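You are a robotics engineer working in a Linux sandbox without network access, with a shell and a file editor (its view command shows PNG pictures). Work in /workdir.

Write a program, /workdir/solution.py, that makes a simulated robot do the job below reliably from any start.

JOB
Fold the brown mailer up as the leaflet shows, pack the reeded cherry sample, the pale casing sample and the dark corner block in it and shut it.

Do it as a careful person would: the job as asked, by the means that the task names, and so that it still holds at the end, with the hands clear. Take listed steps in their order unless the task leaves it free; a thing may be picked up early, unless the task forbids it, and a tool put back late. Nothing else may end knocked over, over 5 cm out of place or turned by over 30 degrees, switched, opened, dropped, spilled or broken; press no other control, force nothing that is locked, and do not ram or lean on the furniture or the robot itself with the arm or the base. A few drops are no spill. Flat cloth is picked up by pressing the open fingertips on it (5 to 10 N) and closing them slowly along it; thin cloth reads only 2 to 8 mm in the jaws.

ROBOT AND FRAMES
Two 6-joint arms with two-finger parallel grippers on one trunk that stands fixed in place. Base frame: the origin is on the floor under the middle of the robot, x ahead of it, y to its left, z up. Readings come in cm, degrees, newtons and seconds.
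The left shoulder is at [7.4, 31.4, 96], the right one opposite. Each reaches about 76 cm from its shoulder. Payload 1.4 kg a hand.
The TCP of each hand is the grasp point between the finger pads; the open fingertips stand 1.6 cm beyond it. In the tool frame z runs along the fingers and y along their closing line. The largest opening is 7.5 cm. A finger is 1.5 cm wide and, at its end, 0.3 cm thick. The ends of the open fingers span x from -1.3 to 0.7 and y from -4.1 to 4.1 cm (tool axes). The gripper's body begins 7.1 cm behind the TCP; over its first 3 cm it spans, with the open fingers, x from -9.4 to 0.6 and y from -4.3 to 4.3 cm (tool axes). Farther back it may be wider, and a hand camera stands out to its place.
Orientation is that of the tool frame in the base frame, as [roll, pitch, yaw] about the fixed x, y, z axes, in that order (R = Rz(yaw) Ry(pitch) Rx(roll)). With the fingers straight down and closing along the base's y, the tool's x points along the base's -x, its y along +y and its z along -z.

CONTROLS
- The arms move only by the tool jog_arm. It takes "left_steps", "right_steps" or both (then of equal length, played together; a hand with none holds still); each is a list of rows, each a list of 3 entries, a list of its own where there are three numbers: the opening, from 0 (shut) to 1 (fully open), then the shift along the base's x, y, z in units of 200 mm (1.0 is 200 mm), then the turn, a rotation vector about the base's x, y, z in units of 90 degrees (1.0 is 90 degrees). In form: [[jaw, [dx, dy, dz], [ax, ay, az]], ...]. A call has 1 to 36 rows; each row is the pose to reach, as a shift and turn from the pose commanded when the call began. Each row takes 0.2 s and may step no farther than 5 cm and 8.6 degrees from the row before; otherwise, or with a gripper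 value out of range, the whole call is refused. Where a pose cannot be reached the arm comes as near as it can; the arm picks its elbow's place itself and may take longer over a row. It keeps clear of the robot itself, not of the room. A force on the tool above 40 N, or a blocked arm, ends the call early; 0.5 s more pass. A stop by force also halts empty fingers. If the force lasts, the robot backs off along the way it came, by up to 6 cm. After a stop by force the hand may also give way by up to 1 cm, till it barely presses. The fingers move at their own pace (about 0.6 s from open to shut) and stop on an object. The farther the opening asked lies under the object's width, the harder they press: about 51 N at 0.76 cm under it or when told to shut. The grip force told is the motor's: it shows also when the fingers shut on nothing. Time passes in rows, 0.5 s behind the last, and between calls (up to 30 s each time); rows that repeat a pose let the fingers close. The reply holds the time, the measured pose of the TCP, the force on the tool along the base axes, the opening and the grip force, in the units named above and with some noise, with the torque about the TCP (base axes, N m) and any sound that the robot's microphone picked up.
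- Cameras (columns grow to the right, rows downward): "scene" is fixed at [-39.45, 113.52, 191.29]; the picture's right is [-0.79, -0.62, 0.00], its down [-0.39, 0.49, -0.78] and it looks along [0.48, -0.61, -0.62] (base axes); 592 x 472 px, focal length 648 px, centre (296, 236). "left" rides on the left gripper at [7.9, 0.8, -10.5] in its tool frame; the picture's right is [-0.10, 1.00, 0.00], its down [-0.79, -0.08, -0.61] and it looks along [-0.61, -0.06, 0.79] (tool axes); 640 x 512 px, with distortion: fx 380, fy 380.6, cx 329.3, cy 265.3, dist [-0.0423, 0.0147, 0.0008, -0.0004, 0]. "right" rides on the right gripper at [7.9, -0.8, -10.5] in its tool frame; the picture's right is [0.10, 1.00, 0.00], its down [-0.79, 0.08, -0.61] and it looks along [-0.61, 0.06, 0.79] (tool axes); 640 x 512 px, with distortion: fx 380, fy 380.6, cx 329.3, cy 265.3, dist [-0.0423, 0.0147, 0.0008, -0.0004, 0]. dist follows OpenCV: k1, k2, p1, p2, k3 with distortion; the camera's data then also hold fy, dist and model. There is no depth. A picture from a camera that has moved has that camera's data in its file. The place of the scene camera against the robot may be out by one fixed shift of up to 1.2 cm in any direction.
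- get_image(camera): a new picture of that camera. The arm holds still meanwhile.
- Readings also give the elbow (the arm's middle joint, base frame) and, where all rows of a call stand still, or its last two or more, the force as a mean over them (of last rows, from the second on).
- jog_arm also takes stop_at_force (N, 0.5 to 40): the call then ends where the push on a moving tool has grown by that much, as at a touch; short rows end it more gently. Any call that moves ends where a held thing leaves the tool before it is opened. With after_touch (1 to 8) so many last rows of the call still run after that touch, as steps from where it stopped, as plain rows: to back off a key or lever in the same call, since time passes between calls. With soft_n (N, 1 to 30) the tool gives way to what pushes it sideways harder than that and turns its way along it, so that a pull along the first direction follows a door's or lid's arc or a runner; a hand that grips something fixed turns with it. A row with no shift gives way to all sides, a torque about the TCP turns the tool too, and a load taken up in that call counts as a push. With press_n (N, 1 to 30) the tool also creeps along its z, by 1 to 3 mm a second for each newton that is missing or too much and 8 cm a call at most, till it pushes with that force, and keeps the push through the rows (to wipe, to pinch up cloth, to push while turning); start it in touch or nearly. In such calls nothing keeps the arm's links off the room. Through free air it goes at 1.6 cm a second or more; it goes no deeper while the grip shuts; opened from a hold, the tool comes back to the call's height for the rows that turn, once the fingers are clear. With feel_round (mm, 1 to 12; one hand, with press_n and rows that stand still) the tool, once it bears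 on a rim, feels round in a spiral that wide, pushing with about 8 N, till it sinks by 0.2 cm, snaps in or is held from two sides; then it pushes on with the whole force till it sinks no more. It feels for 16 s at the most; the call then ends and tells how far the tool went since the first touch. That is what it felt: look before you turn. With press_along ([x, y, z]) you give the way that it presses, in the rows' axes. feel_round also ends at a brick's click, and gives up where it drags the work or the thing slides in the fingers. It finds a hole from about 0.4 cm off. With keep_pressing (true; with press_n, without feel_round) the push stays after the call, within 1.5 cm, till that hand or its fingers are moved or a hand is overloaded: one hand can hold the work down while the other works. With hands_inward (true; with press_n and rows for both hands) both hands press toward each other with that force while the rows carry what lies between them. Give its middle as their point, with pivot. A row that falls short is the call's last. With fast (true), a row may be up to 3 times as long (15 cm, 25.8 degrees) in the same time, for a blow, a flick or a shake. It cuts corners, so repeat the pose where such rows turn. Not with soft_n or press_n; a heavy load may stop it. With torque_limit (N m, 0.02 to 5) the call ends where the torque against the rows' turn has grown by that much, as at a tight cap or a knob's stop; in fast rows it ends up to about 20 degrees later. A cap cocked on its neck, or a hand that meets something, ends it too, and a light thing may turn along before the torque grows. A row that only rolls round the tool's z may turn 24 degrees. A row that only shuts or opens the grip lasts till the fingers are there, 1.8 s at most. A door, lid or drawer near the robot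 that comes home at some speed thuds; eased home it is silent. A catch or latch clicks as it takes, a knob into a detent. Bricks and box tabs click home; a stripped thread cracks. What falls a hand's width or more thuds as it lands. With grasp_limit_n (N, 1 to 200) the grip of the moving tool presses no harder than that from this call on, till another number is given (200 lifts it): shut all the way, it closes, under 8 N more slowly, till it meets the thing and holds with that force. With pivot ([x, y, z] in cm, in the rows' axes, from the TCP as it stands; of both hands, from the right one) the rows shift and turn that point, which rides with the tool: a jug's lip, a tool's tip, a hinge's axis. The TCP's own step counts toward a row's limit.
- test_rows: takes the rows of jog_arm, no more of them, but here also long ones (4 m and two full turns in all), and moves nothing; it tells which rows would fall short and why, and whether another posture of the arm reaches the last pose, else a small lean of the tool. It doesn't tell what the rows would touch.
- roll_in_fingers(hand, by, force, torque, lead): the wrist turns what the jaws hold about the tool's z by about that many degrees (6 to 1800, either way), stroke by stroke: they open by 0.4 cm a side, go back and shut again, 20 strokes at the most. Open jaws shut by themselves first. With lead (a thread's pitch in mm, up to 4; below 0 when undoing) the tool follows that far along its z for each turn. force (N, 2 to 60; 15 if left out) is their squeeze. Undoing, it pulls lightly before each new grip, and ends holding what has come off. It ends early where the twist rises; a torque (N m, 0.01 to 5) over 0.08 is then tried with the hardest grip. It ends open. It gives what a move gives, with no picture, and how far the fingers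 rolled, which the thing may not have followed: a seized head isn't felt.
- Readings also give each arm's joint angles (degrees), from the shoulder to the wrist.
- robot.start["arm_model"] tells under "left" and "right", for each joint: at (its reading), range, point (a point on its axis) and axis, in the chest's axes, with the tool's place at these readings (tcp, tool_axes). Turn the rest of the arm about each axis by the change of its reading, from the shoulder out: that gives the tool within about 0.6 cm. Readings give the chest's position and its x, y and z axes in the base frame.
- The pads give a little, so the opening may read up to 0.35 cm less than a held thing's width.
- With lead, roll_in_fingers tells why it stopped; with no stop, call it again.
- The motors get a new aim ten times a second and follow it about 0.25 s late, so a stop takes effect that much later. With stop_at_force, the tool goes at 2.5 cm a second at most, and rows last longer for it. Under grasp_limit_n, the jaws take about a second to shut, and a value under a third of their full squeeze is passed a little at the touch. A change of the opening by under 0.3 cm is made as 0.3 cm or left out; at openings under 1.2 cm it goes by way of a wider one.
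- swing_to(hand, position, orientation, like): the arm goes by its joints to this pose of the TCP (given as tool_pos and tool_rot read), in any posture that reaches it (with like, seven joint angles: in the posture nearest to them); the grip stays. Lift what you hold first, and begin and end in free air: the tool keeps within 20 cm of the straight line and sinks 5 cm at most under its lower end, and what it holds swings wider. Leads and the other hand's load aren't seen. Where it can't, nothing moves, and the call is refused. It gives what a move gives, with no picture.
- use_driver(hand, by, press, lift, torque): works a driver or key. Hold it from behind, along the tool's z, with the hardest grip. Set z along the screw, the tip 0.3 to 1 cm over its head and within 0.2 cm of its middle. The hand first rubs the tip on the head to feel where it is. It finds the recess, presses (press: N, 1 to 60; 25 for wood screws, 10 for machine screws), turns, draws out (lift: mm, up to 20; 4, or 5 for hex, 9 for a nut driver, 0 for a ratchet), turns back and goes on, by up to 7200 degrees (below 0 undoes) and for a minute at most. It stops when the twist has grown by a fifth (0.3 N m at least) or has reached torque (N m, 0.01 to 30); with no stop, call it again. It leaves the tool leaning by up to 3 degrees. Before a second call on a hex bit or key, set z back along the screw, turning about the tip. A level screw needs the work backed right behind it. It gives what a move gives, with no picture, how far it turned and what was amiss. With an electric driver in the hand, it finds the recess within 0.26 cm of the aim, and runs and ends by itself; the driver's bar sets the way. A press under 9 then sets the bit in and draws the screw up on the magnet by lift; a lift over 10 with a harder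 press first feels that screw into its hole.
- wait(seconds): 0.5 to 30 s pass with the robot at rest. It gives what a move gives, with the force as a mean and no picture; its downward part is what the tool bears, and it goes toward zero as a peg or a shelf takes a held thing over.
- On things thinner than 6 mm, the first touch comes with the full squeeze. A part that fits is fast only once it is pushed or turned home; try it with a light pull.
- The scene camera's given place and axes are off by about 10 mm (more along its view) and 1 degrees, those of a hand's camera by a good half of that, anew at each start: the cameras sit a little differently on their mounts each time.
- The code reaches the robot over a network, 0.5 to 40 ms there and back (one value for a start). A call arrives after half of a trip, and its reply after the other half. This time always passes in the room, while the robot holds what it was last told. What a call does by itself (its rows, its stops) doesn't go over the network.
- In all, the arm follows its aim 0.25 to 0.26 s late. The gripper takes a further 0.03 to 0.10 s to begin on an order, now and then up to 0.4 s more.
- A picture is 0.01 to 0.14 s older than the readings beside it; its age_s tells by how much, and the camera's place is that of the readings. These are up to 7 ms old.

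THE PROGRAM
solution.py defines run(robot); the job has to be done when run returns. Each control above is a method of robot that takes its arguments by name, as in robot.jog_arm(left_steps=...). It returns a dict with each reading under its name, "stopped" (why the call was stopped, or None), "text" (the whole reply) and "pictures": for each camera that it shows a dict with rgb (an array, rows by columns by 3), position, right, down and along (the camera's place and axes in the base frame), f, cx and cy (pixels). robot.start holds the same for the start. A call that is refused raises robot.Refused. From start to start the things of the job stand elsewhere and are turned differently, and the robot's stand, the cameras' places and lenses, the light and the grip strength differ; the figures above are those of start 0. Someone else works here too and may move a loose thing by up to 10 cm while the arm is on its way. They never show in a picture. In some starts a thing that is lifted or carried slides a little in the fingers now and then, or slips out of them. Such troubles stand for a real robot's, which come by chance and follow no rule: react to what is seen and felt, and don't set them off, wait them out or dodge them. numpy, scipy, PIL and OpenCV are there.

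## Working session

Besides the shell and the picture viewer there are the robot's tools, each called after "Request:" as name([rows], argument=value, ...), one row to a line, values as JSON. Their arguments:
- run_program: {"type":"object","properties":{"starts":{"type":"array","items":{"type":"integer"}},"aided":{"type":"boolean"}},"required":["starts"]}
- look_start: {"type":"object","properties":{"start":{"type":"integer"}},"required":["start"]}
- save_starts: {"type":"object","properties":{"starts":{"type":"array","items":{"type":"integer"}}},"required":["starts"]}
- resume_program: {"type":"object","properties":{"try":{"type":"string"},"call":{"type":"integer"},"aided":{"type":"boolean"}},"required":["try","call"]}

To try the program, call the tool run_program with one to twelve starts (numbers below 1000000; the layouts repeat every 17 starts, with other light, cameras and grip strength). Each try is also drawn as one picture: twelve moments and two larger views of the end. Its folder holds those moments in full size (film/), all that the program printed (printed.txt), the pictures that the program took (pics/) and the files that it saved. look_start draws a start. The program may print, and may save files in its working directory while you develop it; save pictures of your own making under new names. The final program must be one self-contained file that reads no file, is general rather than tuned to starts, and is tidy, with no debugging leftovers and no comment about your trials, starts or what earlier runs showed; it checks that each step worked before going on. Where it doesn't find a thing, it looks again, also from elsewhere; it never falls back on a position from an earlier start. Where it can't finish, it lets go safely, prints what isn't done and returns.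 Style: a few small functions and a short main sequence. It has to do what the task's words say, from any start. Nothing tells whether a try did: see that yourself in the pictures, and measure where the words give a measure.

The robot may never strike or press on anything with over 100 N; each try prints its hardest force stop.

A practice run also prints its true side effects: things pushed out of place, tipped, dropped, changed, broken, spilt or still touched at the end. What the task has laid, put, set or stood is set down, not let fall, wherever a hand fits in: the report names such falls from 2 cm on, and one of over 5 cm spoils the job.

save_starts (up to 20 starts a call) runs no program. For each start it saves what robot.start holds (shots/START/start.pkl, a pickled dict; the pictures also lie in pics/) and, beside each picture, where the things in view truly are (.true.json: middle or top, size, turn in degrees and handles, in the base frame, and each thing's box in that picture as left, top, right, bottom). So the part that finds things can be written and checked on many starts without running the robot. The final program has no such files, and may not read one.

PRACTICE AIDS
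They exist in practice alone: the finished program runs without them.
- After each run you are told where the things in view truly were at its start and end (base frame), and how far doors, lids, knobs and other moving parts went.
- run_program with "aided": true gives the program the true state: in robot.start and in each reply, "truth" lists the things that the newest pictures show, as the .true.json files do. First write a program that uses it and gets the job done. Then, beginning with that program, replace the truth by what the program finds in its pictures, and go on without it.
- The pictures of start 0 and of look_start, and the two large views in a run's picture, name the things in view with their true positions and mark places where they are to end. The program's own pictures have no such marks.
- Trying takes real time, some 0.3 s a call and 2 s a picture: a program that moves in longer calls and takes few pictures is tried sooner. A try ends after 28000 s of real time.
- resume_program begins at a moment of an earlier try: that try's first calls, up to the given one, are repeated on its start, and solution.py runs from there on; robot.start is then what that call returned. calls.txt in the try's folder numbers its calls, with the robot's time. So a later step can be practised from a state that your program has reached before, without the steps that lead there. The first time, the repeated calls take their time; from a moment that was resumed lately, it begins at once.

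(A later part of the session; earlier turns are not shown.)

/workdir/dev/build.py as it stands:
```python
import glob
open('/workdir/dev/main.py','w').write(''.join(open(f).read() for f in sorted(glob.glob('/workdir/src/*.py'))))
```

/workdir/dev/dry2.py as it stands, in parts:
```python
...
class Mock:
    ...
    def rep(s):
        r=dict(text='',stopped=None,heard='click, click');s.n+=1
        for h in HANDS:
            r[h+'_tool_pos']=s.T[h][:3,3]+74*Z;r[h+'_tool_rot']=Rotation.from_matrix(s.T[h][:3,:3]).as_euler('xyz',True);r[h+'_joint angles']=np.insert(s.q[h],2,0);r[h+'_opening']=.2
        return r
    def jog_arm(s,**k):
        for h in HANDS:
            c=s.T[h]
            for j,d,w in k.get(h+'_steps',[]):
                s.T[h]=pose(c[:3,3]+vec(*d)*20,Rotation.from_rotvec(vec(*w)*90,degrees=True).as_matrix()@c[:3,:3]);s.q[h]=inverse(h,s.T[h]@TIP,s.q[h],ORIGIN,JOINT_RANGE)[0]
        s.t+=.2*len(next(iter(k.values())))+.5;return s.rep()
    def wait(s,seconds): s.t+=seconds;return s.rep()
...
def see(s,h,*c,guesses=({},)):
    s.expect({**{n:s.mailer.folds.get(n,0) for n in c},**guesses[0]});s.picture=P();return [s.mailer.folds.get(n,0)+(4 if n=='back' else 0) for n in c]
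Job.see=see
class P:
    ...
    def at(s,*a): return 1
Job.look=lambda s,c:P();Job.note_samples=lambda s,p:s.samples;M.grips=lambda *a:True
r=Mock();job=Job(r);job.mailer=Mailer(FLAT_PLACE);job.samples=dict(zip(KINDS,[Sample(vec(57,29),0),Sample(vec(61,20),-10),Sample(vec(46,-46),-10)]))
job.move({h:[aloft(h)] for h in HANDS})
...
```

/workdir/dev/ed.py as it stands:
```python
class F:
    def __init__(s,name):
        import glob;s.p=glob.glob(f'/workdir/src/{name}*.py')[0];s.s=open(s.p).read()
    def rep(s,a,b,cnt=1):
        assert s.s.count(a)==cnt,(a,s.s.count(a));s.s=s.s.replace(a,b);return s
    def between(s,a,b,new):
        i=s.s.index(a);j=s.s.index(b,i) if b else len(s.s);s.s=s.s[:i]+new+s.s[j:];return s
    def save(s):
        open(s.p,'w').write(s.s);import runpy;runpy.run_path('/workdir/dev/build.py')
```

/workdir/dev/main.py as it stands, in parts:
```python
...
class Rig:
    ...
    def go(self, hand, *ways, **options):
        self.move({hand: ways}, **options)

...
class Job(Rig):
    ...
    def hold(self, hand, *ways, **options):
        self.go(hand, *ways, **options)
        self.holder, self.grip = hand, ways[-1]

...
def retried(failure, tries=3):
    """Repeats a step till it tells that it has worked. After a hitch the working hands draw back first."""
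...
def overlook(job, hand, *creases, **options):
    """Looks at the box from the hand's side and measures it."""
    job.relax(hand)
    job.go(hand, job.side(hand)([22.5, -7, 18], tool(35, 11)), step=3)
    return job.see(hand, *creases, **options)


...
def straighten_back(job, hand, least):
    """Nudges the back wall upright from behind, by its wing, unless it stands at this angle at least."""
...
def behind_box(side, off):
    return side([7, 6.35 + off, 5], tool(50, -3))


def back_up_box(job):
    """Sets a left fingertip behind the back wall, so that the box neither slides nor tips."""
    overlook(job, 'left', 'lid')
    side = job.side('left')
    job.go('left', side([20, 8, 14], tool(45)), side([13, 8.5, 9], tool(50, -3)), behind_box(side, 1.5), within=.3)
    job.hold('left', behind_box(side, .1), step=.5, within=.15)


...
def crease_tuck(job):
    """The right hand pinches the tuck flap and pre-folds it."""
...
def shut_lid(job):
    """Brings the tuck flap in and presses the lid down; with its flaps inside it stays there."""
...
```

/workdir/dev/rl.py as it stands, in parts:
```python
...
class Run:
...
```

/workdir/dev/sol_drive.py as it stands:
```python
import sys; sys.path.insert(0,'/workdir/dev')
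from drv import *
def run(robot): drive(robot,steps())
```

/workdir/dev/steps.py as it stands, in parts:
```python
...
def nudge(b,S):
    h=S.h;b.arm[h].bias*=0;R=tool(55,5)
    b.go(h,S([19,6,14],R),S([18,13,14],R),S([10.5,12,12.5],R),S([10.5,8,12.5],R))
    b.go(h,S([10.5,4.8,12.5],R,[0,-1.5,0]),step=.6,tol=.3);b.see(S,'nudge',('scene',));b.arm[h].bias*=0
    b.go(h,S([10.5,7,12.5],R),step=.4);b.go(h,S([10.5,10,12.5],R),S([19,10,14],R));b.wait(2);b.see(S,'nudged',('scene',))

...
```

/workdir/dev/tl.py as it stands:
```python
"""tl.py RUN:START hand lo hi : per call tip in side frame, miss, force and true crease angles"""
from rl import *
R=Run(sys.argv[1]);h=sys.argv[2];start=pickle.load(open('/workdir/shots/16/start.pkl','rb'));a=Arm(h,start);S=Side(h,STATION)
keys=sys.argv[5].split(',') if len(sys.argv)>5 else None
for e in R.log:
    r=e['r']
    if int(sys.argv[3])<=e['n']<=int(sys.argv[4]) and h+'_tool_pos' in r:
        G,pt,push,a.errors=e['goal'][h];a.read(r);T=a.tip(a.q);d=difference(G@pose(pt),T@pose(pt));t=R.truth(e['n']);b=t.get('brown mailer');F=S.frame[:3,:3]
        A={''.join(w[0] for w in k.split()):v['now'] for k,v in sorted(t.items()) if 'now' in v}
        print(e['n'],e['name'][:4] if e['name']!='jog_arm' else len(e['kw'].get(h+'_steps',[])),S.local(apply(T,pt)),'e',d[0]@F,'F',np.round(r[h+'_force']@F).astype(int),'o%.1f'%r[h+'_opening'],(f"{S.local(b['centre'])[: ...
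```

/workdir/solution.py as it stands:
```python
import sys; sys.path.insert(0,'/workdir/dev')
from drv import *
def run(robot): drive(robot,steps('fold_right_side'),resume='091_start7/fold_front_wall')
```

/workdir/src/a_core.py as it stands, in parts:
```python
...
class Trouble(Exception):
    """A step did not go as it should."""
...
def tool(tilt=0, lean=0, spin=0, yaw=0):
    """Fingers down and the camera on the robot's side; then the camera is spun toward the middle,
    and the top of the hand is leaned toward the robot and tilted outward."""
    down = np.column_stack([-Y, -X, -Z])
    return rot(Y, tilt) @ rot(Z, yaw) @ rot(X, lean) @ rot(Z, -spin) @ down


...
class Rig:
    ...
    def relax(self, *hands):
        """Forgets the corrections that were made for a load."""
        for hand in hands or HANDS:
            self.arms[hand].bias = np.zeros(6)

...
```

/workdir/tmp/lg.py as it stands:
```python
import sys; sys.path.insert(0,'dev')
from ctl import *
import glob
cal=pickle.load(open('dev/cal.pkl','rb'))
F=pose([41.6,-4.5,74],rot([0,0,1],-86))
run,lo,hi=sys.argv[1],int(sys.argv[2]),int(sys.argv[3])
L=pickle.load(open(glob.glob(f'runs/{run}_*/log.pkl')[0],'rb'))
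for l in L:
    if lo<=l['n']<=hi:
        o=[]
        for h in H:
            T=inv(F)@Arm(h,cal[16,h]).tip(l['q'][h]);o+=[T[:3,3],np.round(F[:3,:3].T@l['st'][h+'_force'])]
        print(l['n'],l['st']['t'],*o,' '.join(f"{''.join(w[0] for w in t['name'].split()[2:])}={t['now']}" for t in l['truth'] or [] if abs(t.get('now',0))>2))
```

Request:
resume_program(try="091_start7", call=212, aided=true)

```text
start 7: the program ran to its end; ended at 1077 s after 394 calls; force stops 1, the hardest at 42 N; side effects: none; picture: runs/093_start7/film.png
truly, at the start (base frame, cm): brown mailer middle [33.4, -26.9, 74.1], turned 76.0 degrees; reeded cherry sample middle [41.4, 9.1, 74.9], turned 55.0 degrees; brown mailer inside top [33.0, -26.8, 74.3], turned 76.0 degrees; pale casing sample middle [40.8, 23.7, 74.9], turned -86.0 degrees; dark corner block middle [49.0, -46.8, 74.9], turned -77.0 degrees; brown mailer left outer wall middle [30.3, -39.5, 74.1], turned to -0.0 degrees (shut 90.0, open 0.0); brown mailer back wall middle [24.9, -24.8, 74.1], turned to -0.0 degrees (shut 90.0, open 0.0); brown mailer left back ear middle [22.1, -36.5, 74.1], turned to 0.0 degrees (shut 90.0, open 0.0); brown mailer left wall top middle [29.4, -42.9, 74.1], turned to 0.0 degrees (shut 90.0, open 0.0); brown mailer front wall middle [41.9, -29.0, 74.1], turned to 0.0 degrees (shut 90.0, open 0.0); brown mailer left front ear middle [38.9, -40.6, 74.1], turned to -0.0 degrees (shut 90.0, open 0.0); brown mailer left inner wall middle [28.6, -46.2, 74.1], turned to 0.0 degrees (shut 90.0, open 0.0); brown mailer right inner wall middle [38.2, -7.6, 74.1], turned to 0.0 degrees (shut 90.0, open 0.0); brown mailer right back ear middle [27.9, -13.2, 74.1],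 turned to 0.0 degrees (shut 90.0, open 0.0); brown mailer right lid wing middle [19.1, -12.0, 74.1], turned to 0.0 degrees (shut 90.0, open 0.0); brown mailer lid middle [16.5, -22.7, 74.1], turned to -0.0 degrees (shut 90.0, open 0.0)
truly, at the end (base frame, cm): brown mailer middle [41.0, 1.0, 74.1], turned -87.0 degrees; reeded cherry sample middle [40.6, 6.8, 75.2], turned 87.0 degrees; brown mailer inside top [41.4, 1.0, 74.3], turned -87.0 degrees; pale casing sample middle [41.1, -5.1, 75.2], turned -86.0 degrees; dark corner block middle [40.2, 0.8, 75.2], turned -88.0 degrees; brown mailer left wall top middle [40.4, 10.5, 80.5], turned to 81.2 degrees (shut 90.0, open 0.0); brown mailer right wall top middle [41.5, -8.5, 80.5], turned to 82.3 degrees (shut 90.0, open 0.0); brown mailer left outer wall middle [40.4, 10.8, 77.3], turned to 89.6 degrees (shut 90.0, open 0.0); brown mailer left inner wall middle [40.5, 10.1, 77.5], turned to 98.1 degrees (shut 90.0, open 0.0); brown mailer left lid wing middle [40.6, 9.7, 77.9], turned to 89.1 degrees (shut 90.0, open 0.0); brown mailer right outer wall middle [41.5, -8.8, 77.3], turned to 89.6 degrees (shut 90.0, open 0.0); brown mailer right inner wall middle [41.5, -8.1, 77.4], turned to 97.0 degrees (shut 90.0, open 0.0); brown mailer right lid wing middle [41.6, -7.7, 77.9], turned to 89.1 degrees (shut 90.0, open 0.0); brown mailer right back ear middle [44.6, -8.3, 77.1], turned to 89.5 degrees (shut 90.0, open 0.0); brown mailer lid middle [41.0, 1.0, 80.2], turned to 91.5 degrees (shut 90.0, open 0.0); brown mailer front wall middle [35.3, 0.7, 77.3], turned to 89.4 degrees (shut 90.0, open 0.0)
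truly, parts that move: brown mailer left outer wall turns from 90 (shut) to 0 (open) degrees: -0 at the start, -0.4 to 90.4 on the way, 89.6 at the end; brown mailer back wall turns from 90 (shut) to 0 (open) degrees: -0 at the start, -0.1 to 161.2 on the way, 90.9 at the end; brown mailer left back ear turns from 90 (shut) to 0 (open) degrees: 0 at the start, -78.3 to 137 on the way, 89.5 at the end; brown mailer left wall top turns from 90 (shut) to 0 (open) degrees: 0 at the start, 0 to 142 on the way, 81.2 at the end; brown mailer front wall turns from 90 (shut) to 0 (open) degrees: 0 at the start, -1.3 to 90 on the way, 89.4 at the end; brown mailer left front ear turns from 90 (shut) to 0 (open) degrees: -0 at the start, -1.4 to 146.9 on the way, 89.5 at the end; brown mailer left inner wall turns from 90 (shut) to 0 (open) degrees: 0 at the start, 0 to 105.3 on the way, 98.1 at the end; brown mailer right inner wall turns from 90 (shut) to 0 (open) degrees: 0 at the start, -5 to 109.7 on the way, 97 at the end
fold_right_side 321; fold_left_side 433; pack_samples 503; fold_wings 550; close_box 606; real 1174 sim 1077
```

```bash
cd /workdir; sed -i "s/s.t+=.2\*len(next(iter(k.values())))+.5/s.t+=.2*len(k.get('left_steps') or k['right_steps'])+.5/" dev/dry2.py; python dev/lg.py 93:7 | cut -c1-170; python - <<'E'
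import sys;sys.path.insert(0,'dev')
from rl import *
R=Run('93:7');print([e['n'] for e in R.log if e['r'].get('stopped')])
E
K=bw,rbe,rlw,row,l; python dev/tl.py 93:7 right 214 240 $K
```

```text
214 r 48/49 43.9,-0.2 -89.4 | 43.8,0.0,74.3 -89 t1 b=80/81 | fw=86 lbe=-13
233 r 59/59 43.1,-0.4 -89.9 | 43.1,0.3,74.2 -90 t0 b=80/81 | lbe=-13
233 scan right back ear 88
250 r 59/59 42.9,-0.3 -89.8 | 43.3,0.4,74.1 -89 t0 b=81/81 | lbe=-13
250 scan right top 90
267 r 65 43.2,-0.3 -88.9 | 43.4,0.4,74.1 -89 t0 b=82/82 | lbe=-13
267 scan right front ear 86
275 r 69 43.,-0.6 -90.3 | 43.2,0.2,74.1 -90 t0 b=94/92 | lbe=-13
275 done straighten_back True [0.22, 0.0]
290 r 30/30/14/28/38/38 42.6,-0.3 -90.7 | 43.2,0.6,74.1 -89 t0 b=92/92 | lbe=-13
290 scan right outer 88
290 done straighten_back True [0.22, 0.0]
297 STOPPED stopped in row 13 (right hand): the held thing left the tool; the commanded pose is now the measured one
300 STOPPED stopped in row 2 (right hand): the force on the tool passed its limit at 42 N (the readings are from after the stop); the commanded pose is no
300   trouble in move stopped in row 2 (right hand): the force on the tool passed its limit at 42 N (the readings are from after the stop); the commanded 
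302 let_go right
302 done straighten_back True [0.22, 0.0]
318 HEARD click, click
319 done lock_inner_wall True [0.22, 1.98]
321 STEP fold_right_side real 411
323 l 68 44.4,0.8 -89.1 | 44.4,1.3,74.4 -89 t2 b=86/87 | fw=86 riw=98 rlw=4 rwt=82
324   trouble in move left hand out of reach, approached as far as the arm can
325 let_go left
348 l 72 44.6,-0.1 -90.1 | 44.8,0.5,74.4 -90 t2 b=87/88 | lbe=72 riw=98 rlw=5 rwt=82
348 scan left back ear 72
370 l 71 44.8,0.1 -90.1 | 44.9,0.4,74.3 -90 t2 b=87/88 | riw=98 rlw=5 rwt=82
370 scan left back ear 80
384 l 78 44.3,-0.7 -90.9 | 44.7,-0.3,74.4 -91 t2 b=86/88 | riw=98 rlw=5 rwt=83
384 scan left top 84
400 l 74 44.6,-0.7 -91.9 | 44.9,-0.3,74.3 -92 t2 b=86/88 | riw=98 rlw=5 rwt=83
400 scan left front ear 86
406 l 70 44.4,-0.3 -89.9 | 44.5,0.0,74.3 -90 t2 b=90/91 | riw=98 rlw=5 rwt=83
406 done straighten_back True [0.0, 0.86]
420 l 72 44.6,-0.8 -91.6 | 45.0,-0.5,74.3 -92 t2 b=89/89 | riw=98 rlw=5 rwt=83
420 scan left outer 46
420 done straighten_back True [0.0, 0.86]
430 HEARD click, click
432 done lock_inner_wall True [2.05, 0.86]
433 STEP fold_left_side real 790
435 l 66 44.8,-1. -92.8 | 44.8,-0.2,74.1 -93 t0 l=-2/- | liw=99 lwt=80 riw=97 rlw=5 rwt=82
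444 pick_up reeded cherry sample ('left', 25)
457 done place_in_box True [4.99, 0.0]
459 l 66 44.9,-1.2 -93.5 | 45.3,-0.4,74.1 -93 t0 l=-4/- | liw=99 lwt=81 rwt=82
460 done lies_in_box True [0.0, 0.0]
469 pick_up pale casing sample ('left', 25)
478 done place_in_box True [4.99, 0.0]
480 l 69 45.,-1.2 -93.8 | 45.3,-0.5,74.1 -93 t0 l=-4/- | liw=99 lwt=81 rwt=82
481 done lies_in_box True [0.0, 0.0]
490 pick_up dark corner block ('right', 25)
500 done place_in_box True [0.0, 5.18]
502 r 53/53 45.5,-0.9 -94.0 | 45.4,-0.5,74.1 -93 t0 l=3/- | lwt=81 riw=97 rlw=5 rwt=82
503 done lies_in_box True [0.0, 0.0]
503 STEP pack_samples real 897
505 l 71 45.4,-1.2 -94.3 | 45.4,-0.5,74.1 -93 t0 l=-1/- | liw=99 lwt=81 rlw=5
511 done take_lid True [0.22, 0.0]
513 r 58/58 45.3,-1.2 -93.5 | 45.4,-0.7,74.1 -94 t0 l=-2/- | liw=99 lwt=81 rlw=5
522 r 57/58 45.1,-1.4 -94.9 | 45.2,-0.7,74.1 -94 t0 l=0/- | liw=99 lwt=81
522 scan right wing 86
528 r 62/62 42.8,0.1 -89.7 | 43.1,0.4,74.1 -90 t0 l=0/- | lwt=81 riw=97 rwt=82
536 done take_lid True [5.06, 0.22]
538 l 68 42.9,0.5 -89.5 | 42.9,0.8,74.1 -90 t0 l=2/- | riw=97 rwt=82 tf=2
547 l 68 42.3,0.5 -87.3 | 42.7,0.7,74.1 -88 t0 l=1/- | llw=86 riw=97 rwt=82
547 scan left wing 82
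550 STEP fold_wings real 1033
552 l 64/64 42.,0.5 -87.8 | 42.7,0.8,74.1 -89 t0 l=-1/- | liw=98 llw=86 lwt=81 rwt=82
557 r 65 42.2,0.1 -87.7 | 42.2,0.7,74.1 -87 t0 l=-2/- t=6/- | liw=98 llw=86 lwt=81
574 r 63/61/59/64 42.6,0.3 -86.0 | 42.5,0.9,74.1 -85 t0 l=-2/- t=60/58 | liw=98 llw=86 lwt=81
574 done crease_tuck True [0.0, 0.0]
604 r 70/68/59/40/66 41.,0.4 -87.7 | 41.0,1.0,74.1 -87 t0 l=86/92 | liw=98 lwt=81
604 done shut_lid True [0.0, 0.0]
606 STEP close_box real 1174
[297, 300]
215 21 [12.9  9.1  1.5] e [-0.1  0.1 -0.2] F [ 0  8 -2] o0.0 [0.  0.7] -89 t1 bw=82 rbe=-9 rlw=0 row=0  
216 6 [13.1  4.9  1.7] e [-0.2 -0.4 -0.1] F [ 2  7 -2] o0.0 [-0.1  0.4] -90 t1 bw=87 rbe=35 rlw=0 row=0  
217 2 [13.3  4.9  1.7] e [-0.  -0.3 -0.1] F [ 1  6 -2] o0.0 [-0.1  0.3] -90 t1 bw=87 rbe=35 rlw=0 row=0  
218 2 [13.3  5.   1.8] e [-0.1 -0.3 -0.1] F [ 1  2 -1] o0.0 [-0.1  0.3] -90 t1 bw=87 rbe=34 rlw=0 row=0  
219 4 [11.9  3.5  2.1] e [-0.2 -0.   0.3] F [ 2  5 -3] o0.0 [-0.3  0.1] -90 t1 bw=87 rbe=59 rlw=0 row=0  
220 2 [12.   3.5  2. ] e [-0.1 -0.1  0.1] F [ 1 -1  1] o0.0 [-0.3  0.1] -90 t1 bw=88 rbe=59 rlw=0 row=0  
221 4 [10.   2.8  2.2] e [-0.2  0.1  0.4] F [ 0  2 -4] o0.0 [-0.3  0.1] -90 t1 bw=90 rbe=96 rlw=0 row=1  
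222 2 [10.1  2.6  2.1] e [-0.1 -0.1  0.2] F [1 2 0] o0.0 [-0.3  0.1] -90 t1 bw=90 rbe=95 rlw=0 row=1  
223 2 [10.1  2.6  1.8] e [-0.1 -0.1 -0. ] F [ 1 -1  0] o0.0 [-0.3  0.1] -90 t1 bw=90 rbe=94 rlw=0 row=1  
224 4 [8.2 3.1 2.3] e [0.1 0.2 0.4] F [ 3 -2  4] o0.0 [-0.3  0.1] -90 t1 bw=88 rbe=126 rlw=0 row=1  
225 2 [8.1 3.3 2.3] e [-0.   0.4  0.4] F [ 3 -2  1] o0.0 [-0.3  0.1] -90 t1 bw=85 rbe=128 rlw=0 row=1  
226 2 [8.1 3.1 2. ] e [-0.1  0.1  0.1] F [0 0 2] o0.0 [-0.3  0.1] -90 t1 bw=85 rbe=127 rlw=0 row=1  
227 2 [6.8 4.2 2.2] e [0.  0.4 0.4] F [ 2 -3  3] o0.0 [-0.3  0.1] -90 t1 bw=81 l=0 rbe=156 rlw=0 row=1  
228 2 [6.7 4.  2.1] e [-0.1  0.2  0.2] F [ 1 -1  3] o0.0 [-0.3  0.1] -90 t1 bw=81 l=0 rbe=154 rlw=0 row=1  
229 2 [6.8 3.9 1.8] e [-0.   0.1 -0. ] F [0 1 2] o0.0 [-0.3  0.1] -90 t1 bw=81 l=0 rbe=152 rlw=0 row=1  
230 wait [6.8 3.8 1.8] e [ 0.   0.1 -0.1] F [-1  0  3] o0.0 [-0.3  0.1] -90 t1 bw=81 l=0 rbe=152 rlw=0 row=1  
231 10 [12.8  2.6 10. ] e [ 0.2 -0.2 -0.1] F [ 0 -2 -1] o0.0 [-0.3  0.1] -90 t1 bw=81 rbe=89 rlw=0 row=1  
232 6 [22.7 -6.  18.1] e [-0.1 -0.1  0.1] F [1 2 1] o0.0 [-0.3  0.1] -90 t0 bw=81 l=0 rbe=89  
234 9 [27.4  0.   1. ] e [ 0.  -0.1 -0.2] F [-1 -3  2] o0.0 [-0.5  0.2] -90 t7 bw=81 row=0  
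235 0 [27.4  0.   1. ] e [ 0.  -0.1 -0.2] F [-1 -2  2] o0.0 [-0.5  0.2] -90 t7 bw=81 row=0  
236 0 [27.4  0.   1. ] e [ 0.  -0.1 -0.2] F [ 0 -3  1] o0.0 [-0.5  0.3] -90 t7 bw=81 row=0  
237 7 [20.8  0.1  1.1] e [-0.  -0.  -0.1] F [ 2  3 -2] o0.0 [-0.5  0.3] -90 t7 bw=81 rbe=89 row=0  
238 5 [20.1  0.   2.8] e [ 0.4 -0.1 -0.5] F [ 3  3 -4] o0.0 [-0.3  0.3] -89 t0 bw=81 rbe=89 row=3  
239 6 [15.  -0.2  4.4] e [-0.3 -0.3 -0.1] F [2 0 3] o0.0 [-0.4  0.3] -89 t0 bw=81 rbe=89 rlw=0 row=3  
240 2 [15.  -0.2  4.5] e [-0.3 -0.2 -0. ] F [ 2  0 -2] o0.0 [-0.4  0.3] -89 t0 bw=81 rbe=89 rlw=0 row=2  
```

```bash
cd /workdir; K=bw,fw,rbe,rfe,row,rwt,riw,rlw; python dev/tl.py 93:7 right 276 319 $K; python dev/rl.py 3 .8 93:7 275o 285-292o
```

```text
276 9 [22.2  0.   0.8] e [ 0.1  0.1 -0.2] F [-1 -3  3] o0.0 [-0.3  0.2] -90 t7 bw=92 fw=89 riw=2 row=0 rwt=89  
277 0 [22.2  0.1  0.9] e [ 0.1  0.2 -0.1] F [-1 -2  2] o0.0 [-0.3  0.3] -90 t8 bw=92 fw=89 riw=2 row=0 rwt=89  
278 7 [15.6 -0.2  0.9] e [ 0.2 -0.1 -0.1] F [2 1 2] o0.0 [-0.3  0.3] -90 t8 bw=92 fw=89 rbe=89 rfe=88 riw=2 row=0 rwt=89  
279 4 [14.6 -0.3  2.1] e [ 0.7 -0.3 -1.1] F [ 1  1 -6] o0.0 [0.  0.3] -89 t1 bw=92 fw=90 rbe=89 rfe=88 riw=1 rlw=1 row=28 rwt=84  
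280 10 [10.8 -0.4  4.3] e [ 0.  -0.4 -0.4] F [ 4  0 -6] o0.0 [-0.6  0.2] -89 t0 bw=92 fw=90 rbe=89 rfe=89 riw=-4 rlw=1 row=80 rwt=-22  
281 2 [10.8 -0.3  4.3] e [-0.  -0.3 -0.4] F [ 3 -1 -4] o0.0 [-0.6  0.2] -89 t0 bw=92 fw=90 rbe=89 rfe=89 riw=-4 rlw=1 row=81 rwt=-24  
282 2 [10.7 -0.1  4.7] e [-0.1 -0.1 -0. ] F [ 4  0 -4] o0.0 [-0.6  0.2] -89 t0 bw=92 fw=90 rbe=89 rfe=89 riw=-4 rlw=1 row=83 rwt=-27  
283 wait [10.7 -0.1  4.8] e [-0.1 -0.1  0.1] F [ 4  1 -4] o0.0 [-0.6  0.2] -89 t0 bw=92 fw=90 rbe=89 rfe=89 riw=-4 rlw=1 row=83 rwt=-28  
284 8 [21.6 -0.1  9. ] e [ 0.  0. -0.] F [-3 -2 -2] o0.0 [-0.6  0.2] -89 t0 bw=92 fw=90 riw=-0 rlw=1 row=46 rwt=1  
285 4 [23.3 -7.  18. ] e [ 0.2  0.  -0. ] F [ 0 -1 -3] o0.0 [-0.6  0.2] -89 t0 bw=92 fw=90 rfe=88 riw=-0  
287 3 [26.3 -9.2 21.9] e [ 0.2 -0.2 -0.1] F [ 0  0 -2] o0.0 [-0.6  0.2] -89 t0 bw=92 fw=90 rbe=89 rfe=88  
289 3 [31.2 -7.4 19.8] e [ 0.1 -0.3 -0.2] F [-3 -4 -3] o0.0 [-0.6  0.2] -89 t0 bw=92 fw=90 rbe=89 rfe=88  
291 11 [16.3 -0.5  4.1] e [ 0.  -0.1 -0.3] F [1 0 2] o6.0 [-0.6  0.2] -89 t0 bw=92 fw=90 rbe=89 rfe=88 riw=-0 rlw=1 row=46 rwt=1  
292 2 [16.4 -0.4  4.3] e [ 0.  -0.1 -0.1] F [ 0  0 -3] o6.0 [-0.6  0.2] -89 t0 bw=92 fw=90 rbe=89 rfe=88 riw=-0 rlw=1 row=46 rwt=1  
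293 7 [13.8  0.   4.4] e [0.6 0.3 0.9] F [ 7 -4  8] o6.0 [-0.8  0.4] -88 t0 bw=92 fw=90 rbe=89 rfe=88 riw=-0 rlw=1 row=49 rwt=1  
294 11 [11.9 -0.8  3.8] e [ 1.6 -0.5 -0.3] F [10 -5  8] o6.1 [-1.4  0.7] -87 t0 bw=92 fw=90 rbe=90 rfe=90 riw=-2 rlw=2 row=90 rwt=-49  
295 2 [11.6 -0.9  3.8] e [ 1.3 -0.7 -0.3] F [10 -3 10] o6.1 [-1.4  0.7] -87 t0 bw=92 fw=90 rbe=91 rfe=90 riw=-3 rlw=2 row=90 rwt=-49  
296 2 [11.5 -1.1  3.5] e [ 1.2 -0.8 -0.6] F [12 -4  9] o6.1 [-1.4  0.7] -87 t0 bw=92 fw=90 rbe=91 rfe=90 riw=-5 rlw=2 row=90 rwt=-50  
297 13 [11.8 -0.1  5.5] e [1.5 0.2 3.6] F [1 1 2] o3.5 [-1.9  1.1] -86 t0 bw=84 fw=90 rbe=89 rfe=90 riw=-1 rlw=4 row=90 rwt=-18 stopped in row 13 (right hand) 
298 2 [10.8  1.   5.3] e [0.4 1.3 3.4] F [ 6 -7 23] o3.6 [-2.6  1.7] -85 t0 bw=84 fw=89 rbe=91 rfe=92 riw=-2 rlw=4 row=90 rwt=-20  
299 2 [11.   0.9  4.7] e [0.7 1.1 2.7] F [ 8 -9 31] o3.6 [-2.6  1.7] -85 t0 bw=84 fw=89 rbe=90 rfe=90 riw=-2 rlw=4 row=90 rwt=-22  
300 2 [11.2  1.4  5.5] e [0.8 1.6 3.6] F [0 0 4] o3.5 [-2.6  2. ] -85 t0 bw=84 fw=89 rbe=89 rfe=89 riw=-2 rlw=4 row=89 rwt=-19 stopped in row 2 (right hand): 
301 0 [11.1  1.4  5.5] e [-0.  0.  0.] F [0 0 4] o3.5 [-2.6  2. ] -85 t0 bw=84 fw=89 rbe=89 rfe=89 riw=-2 rlw=4 row=89 rwt=-19  
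302 21 [ 37.7 -15.4  21.9] e [-0.3 -0.4 -1.1] F [-1 -4 -3] o0.0 [-2.6  2. ] -85 t1 bw=84 fw=88 rbe=89 rfe=88  
303 16 [16.2 -1.   3.4] e [-0.1 -0.7 -1. ] F [ 2 -1  4] o6.0 [-2.6  2. ] -85 t1 bw=84 fw=88 rbe=89 rfe=88 riw=2 row=58 rwt=9  
304 2 [16.2 -0.8  3.4] e [-0.1 -0.5 -1. ] F [ 1  2 -3] o6.0 [-2.6  2. ] -85 t1 bw=84 fw=88 rbe=89 rfe=88 riw=2 row=58 rwt=9  
305 2 [16.3 -0.3  4.2] e [ 0.   0.  -0.2] F [-1  2 -3] o6.0 [-2.6  2. ] -85 t1 bw=84 fw=88 rbe=89 rfe=88 riw=2 row=60 rwt=9  
306 7 [13.3 -0.4  3.1] e [ 0.1 -0.1 -0.4] F [2 0 3] o6.0 [-2.6  2. ] -85 t1 bw=84 fw=88 rbe=89 rfe=88 riw=2 rlw=4 row=77 rwt=11  
307 11 [ 9.1 -0.4  4.1] e [-1.2 -0.1  0. ] F [ 2 -4  2] o6.0 [-2.8  2. ] -85 t1 bw=84 fw=88 rbe=90 rfe=90 riw=8 rlw=4 row=90 rwt=87  
308 2 [ 9.3 -0.4  4.2] e [-1.  -0.2  0.1] F [-1  2  0] o6.0 [-2.7  2. ] -85 t1 bw=84 fw=88 rbe=90 rfe=90 riw=8 rlw=4 row=90 rwt=87  
309 2 [ 9.9 -0.4  4.2] e [-0.4 -0.1  0.1] F [-1  2  3] o6.0 [-2.7  1.9] -85 t1 bw=84 fw=88 rbe=89 rfe=89 riw=8 rlw=4 row=88 rwt=91  
310 13 [10.  -0.   2.7] e [-0.3  0.2  0.7] F [-3 -1  4] o3.7 [-2.5  1.9] -85 t1 bw=85 fw=88 rbe=90 rfe=89 riw=69 rlw=4 row=89 rwt=93  
311 2 [10.  -0.   2.4] e [-0.3  0.2  0.5] F [ 0 -3  3] o3.7 [-2.5  1.8] -86 t1 bw=85 fw=87 rbe=90 rfe=89 riw=69 rlw=4 row=89 rwt=94  
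312 2 [10.   0.   2.2] e [-0.3  0.3  0.3] F [ 0 -3  3] o3.7 [-2.5  1.8] -86 t1 bw=85 fw=87 rbe=90 rfe=89 riw=69 rlw=4 row=89 rwt=94  
313 10 [8.9 0.1 2.4] e [-1.5  0.3  0.8] F [-8  0  2] o0.9 [-1.8  1.8] -87 t1 bw=85 fw=87 rbe=90 rfe=90 riw=110 rlw=4 row=90 rwt=70  
314 5 [8.9 0.1 2.3] e [-1.4  0.4  0.7] F [-6  2  3] o1.0 [-1.8  1.9] -87 t1 bw=85 fw=86 rbe=90 rfe=90 riw=107 rlw=4 row=90 rwt=73  
315 wait [9.  0.1 2.3] e [-1.4  0.4  0.7] F [-5  0  2] o1.0 [-1.7  1.9] -87 t1 bw=85 fw=86 rbe=90 rfe=90 riw=106 rlw=4 row=90 rwt=74  
316 5 [9.5 0.1 2.3] e [-0.9  0.4  0.7] F [-5  0  2] o2.0 [-1.7  1.9] -87 t2 bw=85 fw=86 rbe=90 rfe=90 riw=103 rlw=4 row=90 rwt=78  
317 5 [9.5 0.2 2.3] e [-0.8  0.4  0.7] F [-4  1  0] o2.0 [-1.6  1.9] -87 t2 bw=85 fw=86 rbe=90 rfe=90 riw=101 rlw=4 row=90 rwt=79  
318 wait [9.5 0.2 2.3] e [-0.8  0.4  0.7] F [-4  1  1] o2.0 [-1.6  1.9] -87 t2 bw=86 fw=86 rbe=90 rfe=90 riw=100 rlw=4 row=90 rwt=80  click, click
319 5 [9.5 0.1 2.3] e [-0.8  0.4  0.7] F [-4  1  1] o2.0 [-1.6  1.9] -87 t2 bw=86 fw=86 rbe=90 rfe=90 riw=100 rlw=4 row=90 rwt=80  
4
```

View /workdir/tmp/m.png

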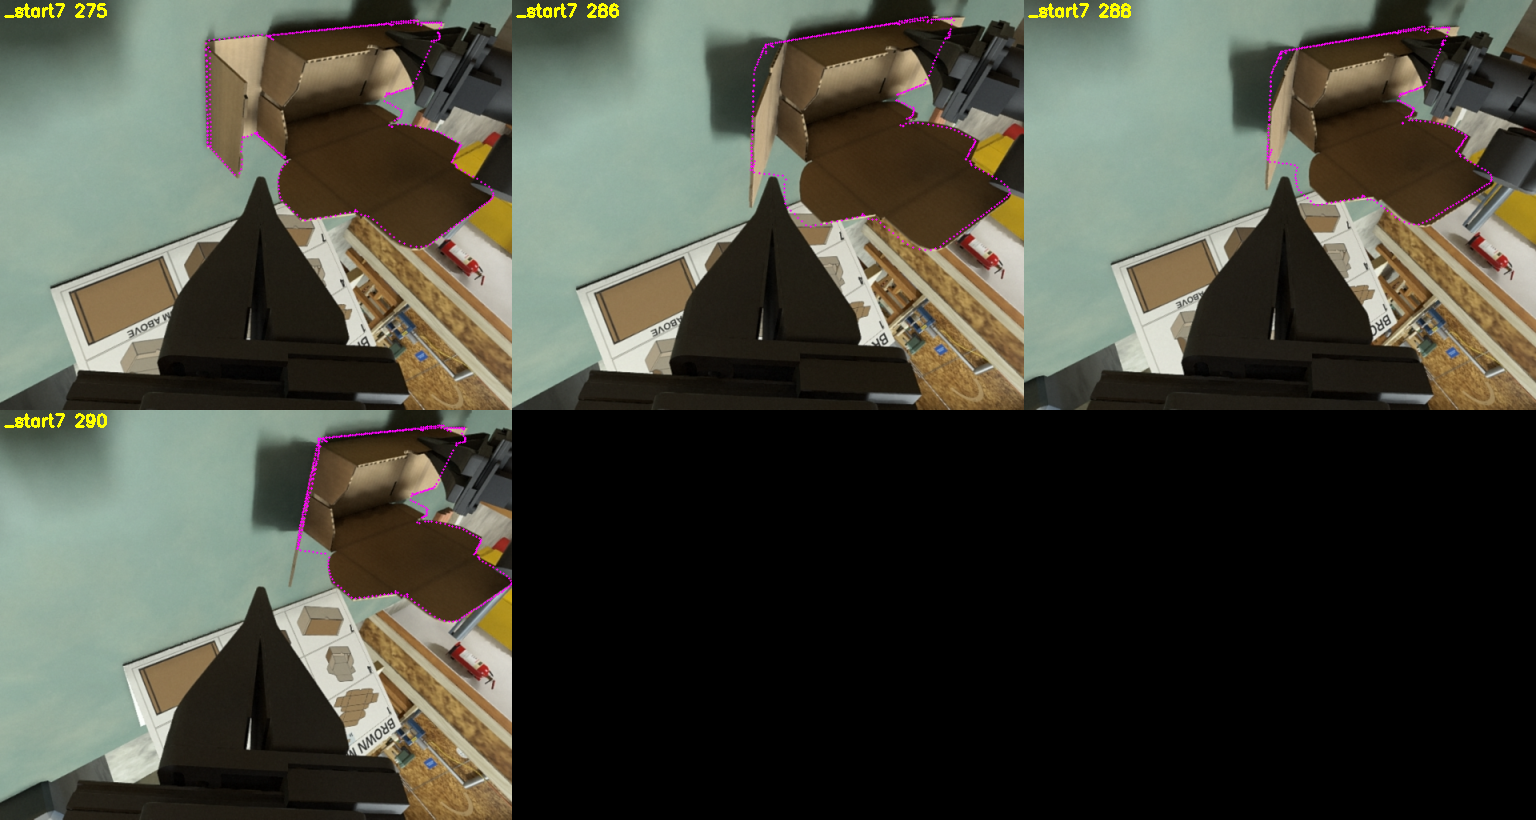

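```bash
cd /workdir
python - <<'E'
import sys;sys.path.insert(0,'dev')
from ed import F
F('d').between("@retried('the back wall does not stay upright')","@retried('the {} outer wall does not stay up')",'''def straighten_back(job, hand):
    """Nudges the back wall from behind, by its wing, till it is nearly upright; any farther, and the
    wing would be in the side wall's way."""
    side, R = job.side(hand), tool(55, 8)
    for depth in 6.4, 5.9, 5.4, 4.9:
        if job.mailer.folds['back'] >= 84.5:
            return
        job.go(hand, side([19, 6, 14], R), side([17, 10.5, 13.5], R), side([10.5, 10, 12.5], R), side([10.5, 8, 12.5], R))
        job.go(hand, side([10.5, depth, 12.5], R, -1.5 * Y), step=.6, within=.2)
        job.relax(hand)
        job.go(hand, side([10.5, 7.5, 12.5], R), step=.4)
        job.go(hand, side([10.5, 9.5, 12.5], R), side([19, 9.5, 14], R))
        overlook(job, hand, 'back')
        side = job.side(hand)
    if job.mailer.folds['back'] < 81:
        raise Trouble('the back wall does not stay upright')


''').rep("straighten_back(job, hand, 85)","straighten_back(job, hand)").rep("straighten_back(job, hand, 86)","straighten_back(job, hand)").rep("for forces in (2,), (2,), (200, 2), (2,):","for forces in (3,), (3,), (200, 3), (3,):").rep("[at(0, 14, 12), at(-35, 9, 5), at(-66, 6.4), at(-66), at(-45), at(-25)], 143","[at(0, 14, 12), at(-25, 8, 4), at(-56, 6.3), at(-56), at(-40), at(-25)], 141").rep("np.interp(angle, [30, 60, 90, 105], [0, 12, 35, 45])","np.interp(angle, [-25, 0, 30, 60, 90, 105], [9, 0, 0, 12, 35, 45])").save()
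E
sed -i "s/job=Job(r);/job=Job(r);M.STATION[0,3]=float(os.environ.get('SX',43));/; s/+(4 if n=='back' else 0) for n in c\]/ for n in c]/; s/s.picture=P();/s.picture=P();s.expect({'back':83 if s.mailer.folds.get('back',0)>70 else 0});/" dev/dry2.py;  SX=45 python dev/dry2.py | uniq
```

```text
[[np.True_, np.True_, np.True_, np.True_, np.True_, np.True_, np.True_, np.True_, np.True_], [np.True_, np.True_, np.True_, np.True_, np.True_, np.True_, np.True_, np.True_, np.True_]]
fold_back_wall 49 121
  near ['<module>', 'fold_front_wall'] left 0.6 [35.  -5.2 12.7] [ 60.  59.  43.  84. 126.  54.]
  near ['<module>', 'fold_front_wall'] left 0.31 [35.  -6.9 11.5] [ 60.  62.  38.  84. 123.  55.]
fold_front_wall 59 141
fold_right_side 239 416
fold_left_side 418 692
pack_samples 533 836
fold_wings 605 945
  near ['<module>', 'close_box', 'back_up_box'] left 0.06 [53. 20. 14.] [-3. 68. 30. 84. 45. -4.]
  near ['<module>', 'close_box', 'back_up_box'] left 0.0 [53.5 13.   9. ] [ 3. 78. 25. 77. 40.  2.]
  near ['close_box', 'repeated', 'crease_tuck'] right 0.18 [51.  -3.5 16.9] [ 30.  39. 137. -84.  75. -90.]
  near ['<module>', 'close_box'] left 0.0 [53.5 13.   9. ] [ 3. 78. 25. 77. 40.  2.]
  near ['<module>', 'close_box'] left 0.06 [53. 20. 14.] [-3. 68. 30. 84. 45. -4.]
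close_box 681 1064
```

```bash
cd /workdir; python - <<'E'
import sys;sys.path.insert(0,'dev')
from ed import F
F('e').rep('''def behind_box(side, off):
    return side([7, 6.35 + off, 5], tool(50, -3))
''','''def behind_box(side):
    """The way of a fingertip round the box to its back wall."""
    return [side([20, 8, 14], tool(45, 8)), side([13, 8.2, 8], tool(50, 4)),
            *[side([7, y, 5], tool(50, -3)) for y in (7.85, 6.45)]]
''').rep('''    side = job.side('left')
    job.go('left', side([20, 8, 14], tool(45)), side([13, 8.5, 9], tool(50, -3)), behind_box(side, 1.5), within=.3)
    job.hold('left', behind_box(side, .1), step=.5, within=.15)
''','''    *approach, touch = behind_box(job.side('left'))
    job.go('left', *approach, within=.3)
    job.hold('left', touch, step=.5, within=.15)
    return approach
''').rep('''    back_up_box(job)
    crease_tuck(job)
    shut_lid(job)
    side = job.side('left')
    job.go('left', behind_box(side, 1.5), side([13, 8.5, 9], tool(50, -3)), side([20, 8, 14], tool(45)))
''','''    approach = back_up_box(job)
    crease_tuck(job)
    shut_lid(job)
    job.go('left', *approach[::-1])
''').save()
E
SX=44.5 python dev/dry2.py | uniq | tail -5; cp dev/sol_drive.py solution.py
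```

```text
fold_left_side 418 692
pack_samples 533 836
fold_wings 605 945
  near ['close_box', 'repeated', 'crease_tuck'] right 0.21 [50.5 -3.5 16.9] [ 30.  39. 138. -84.  75. -90.]
close_box 684 1067
```

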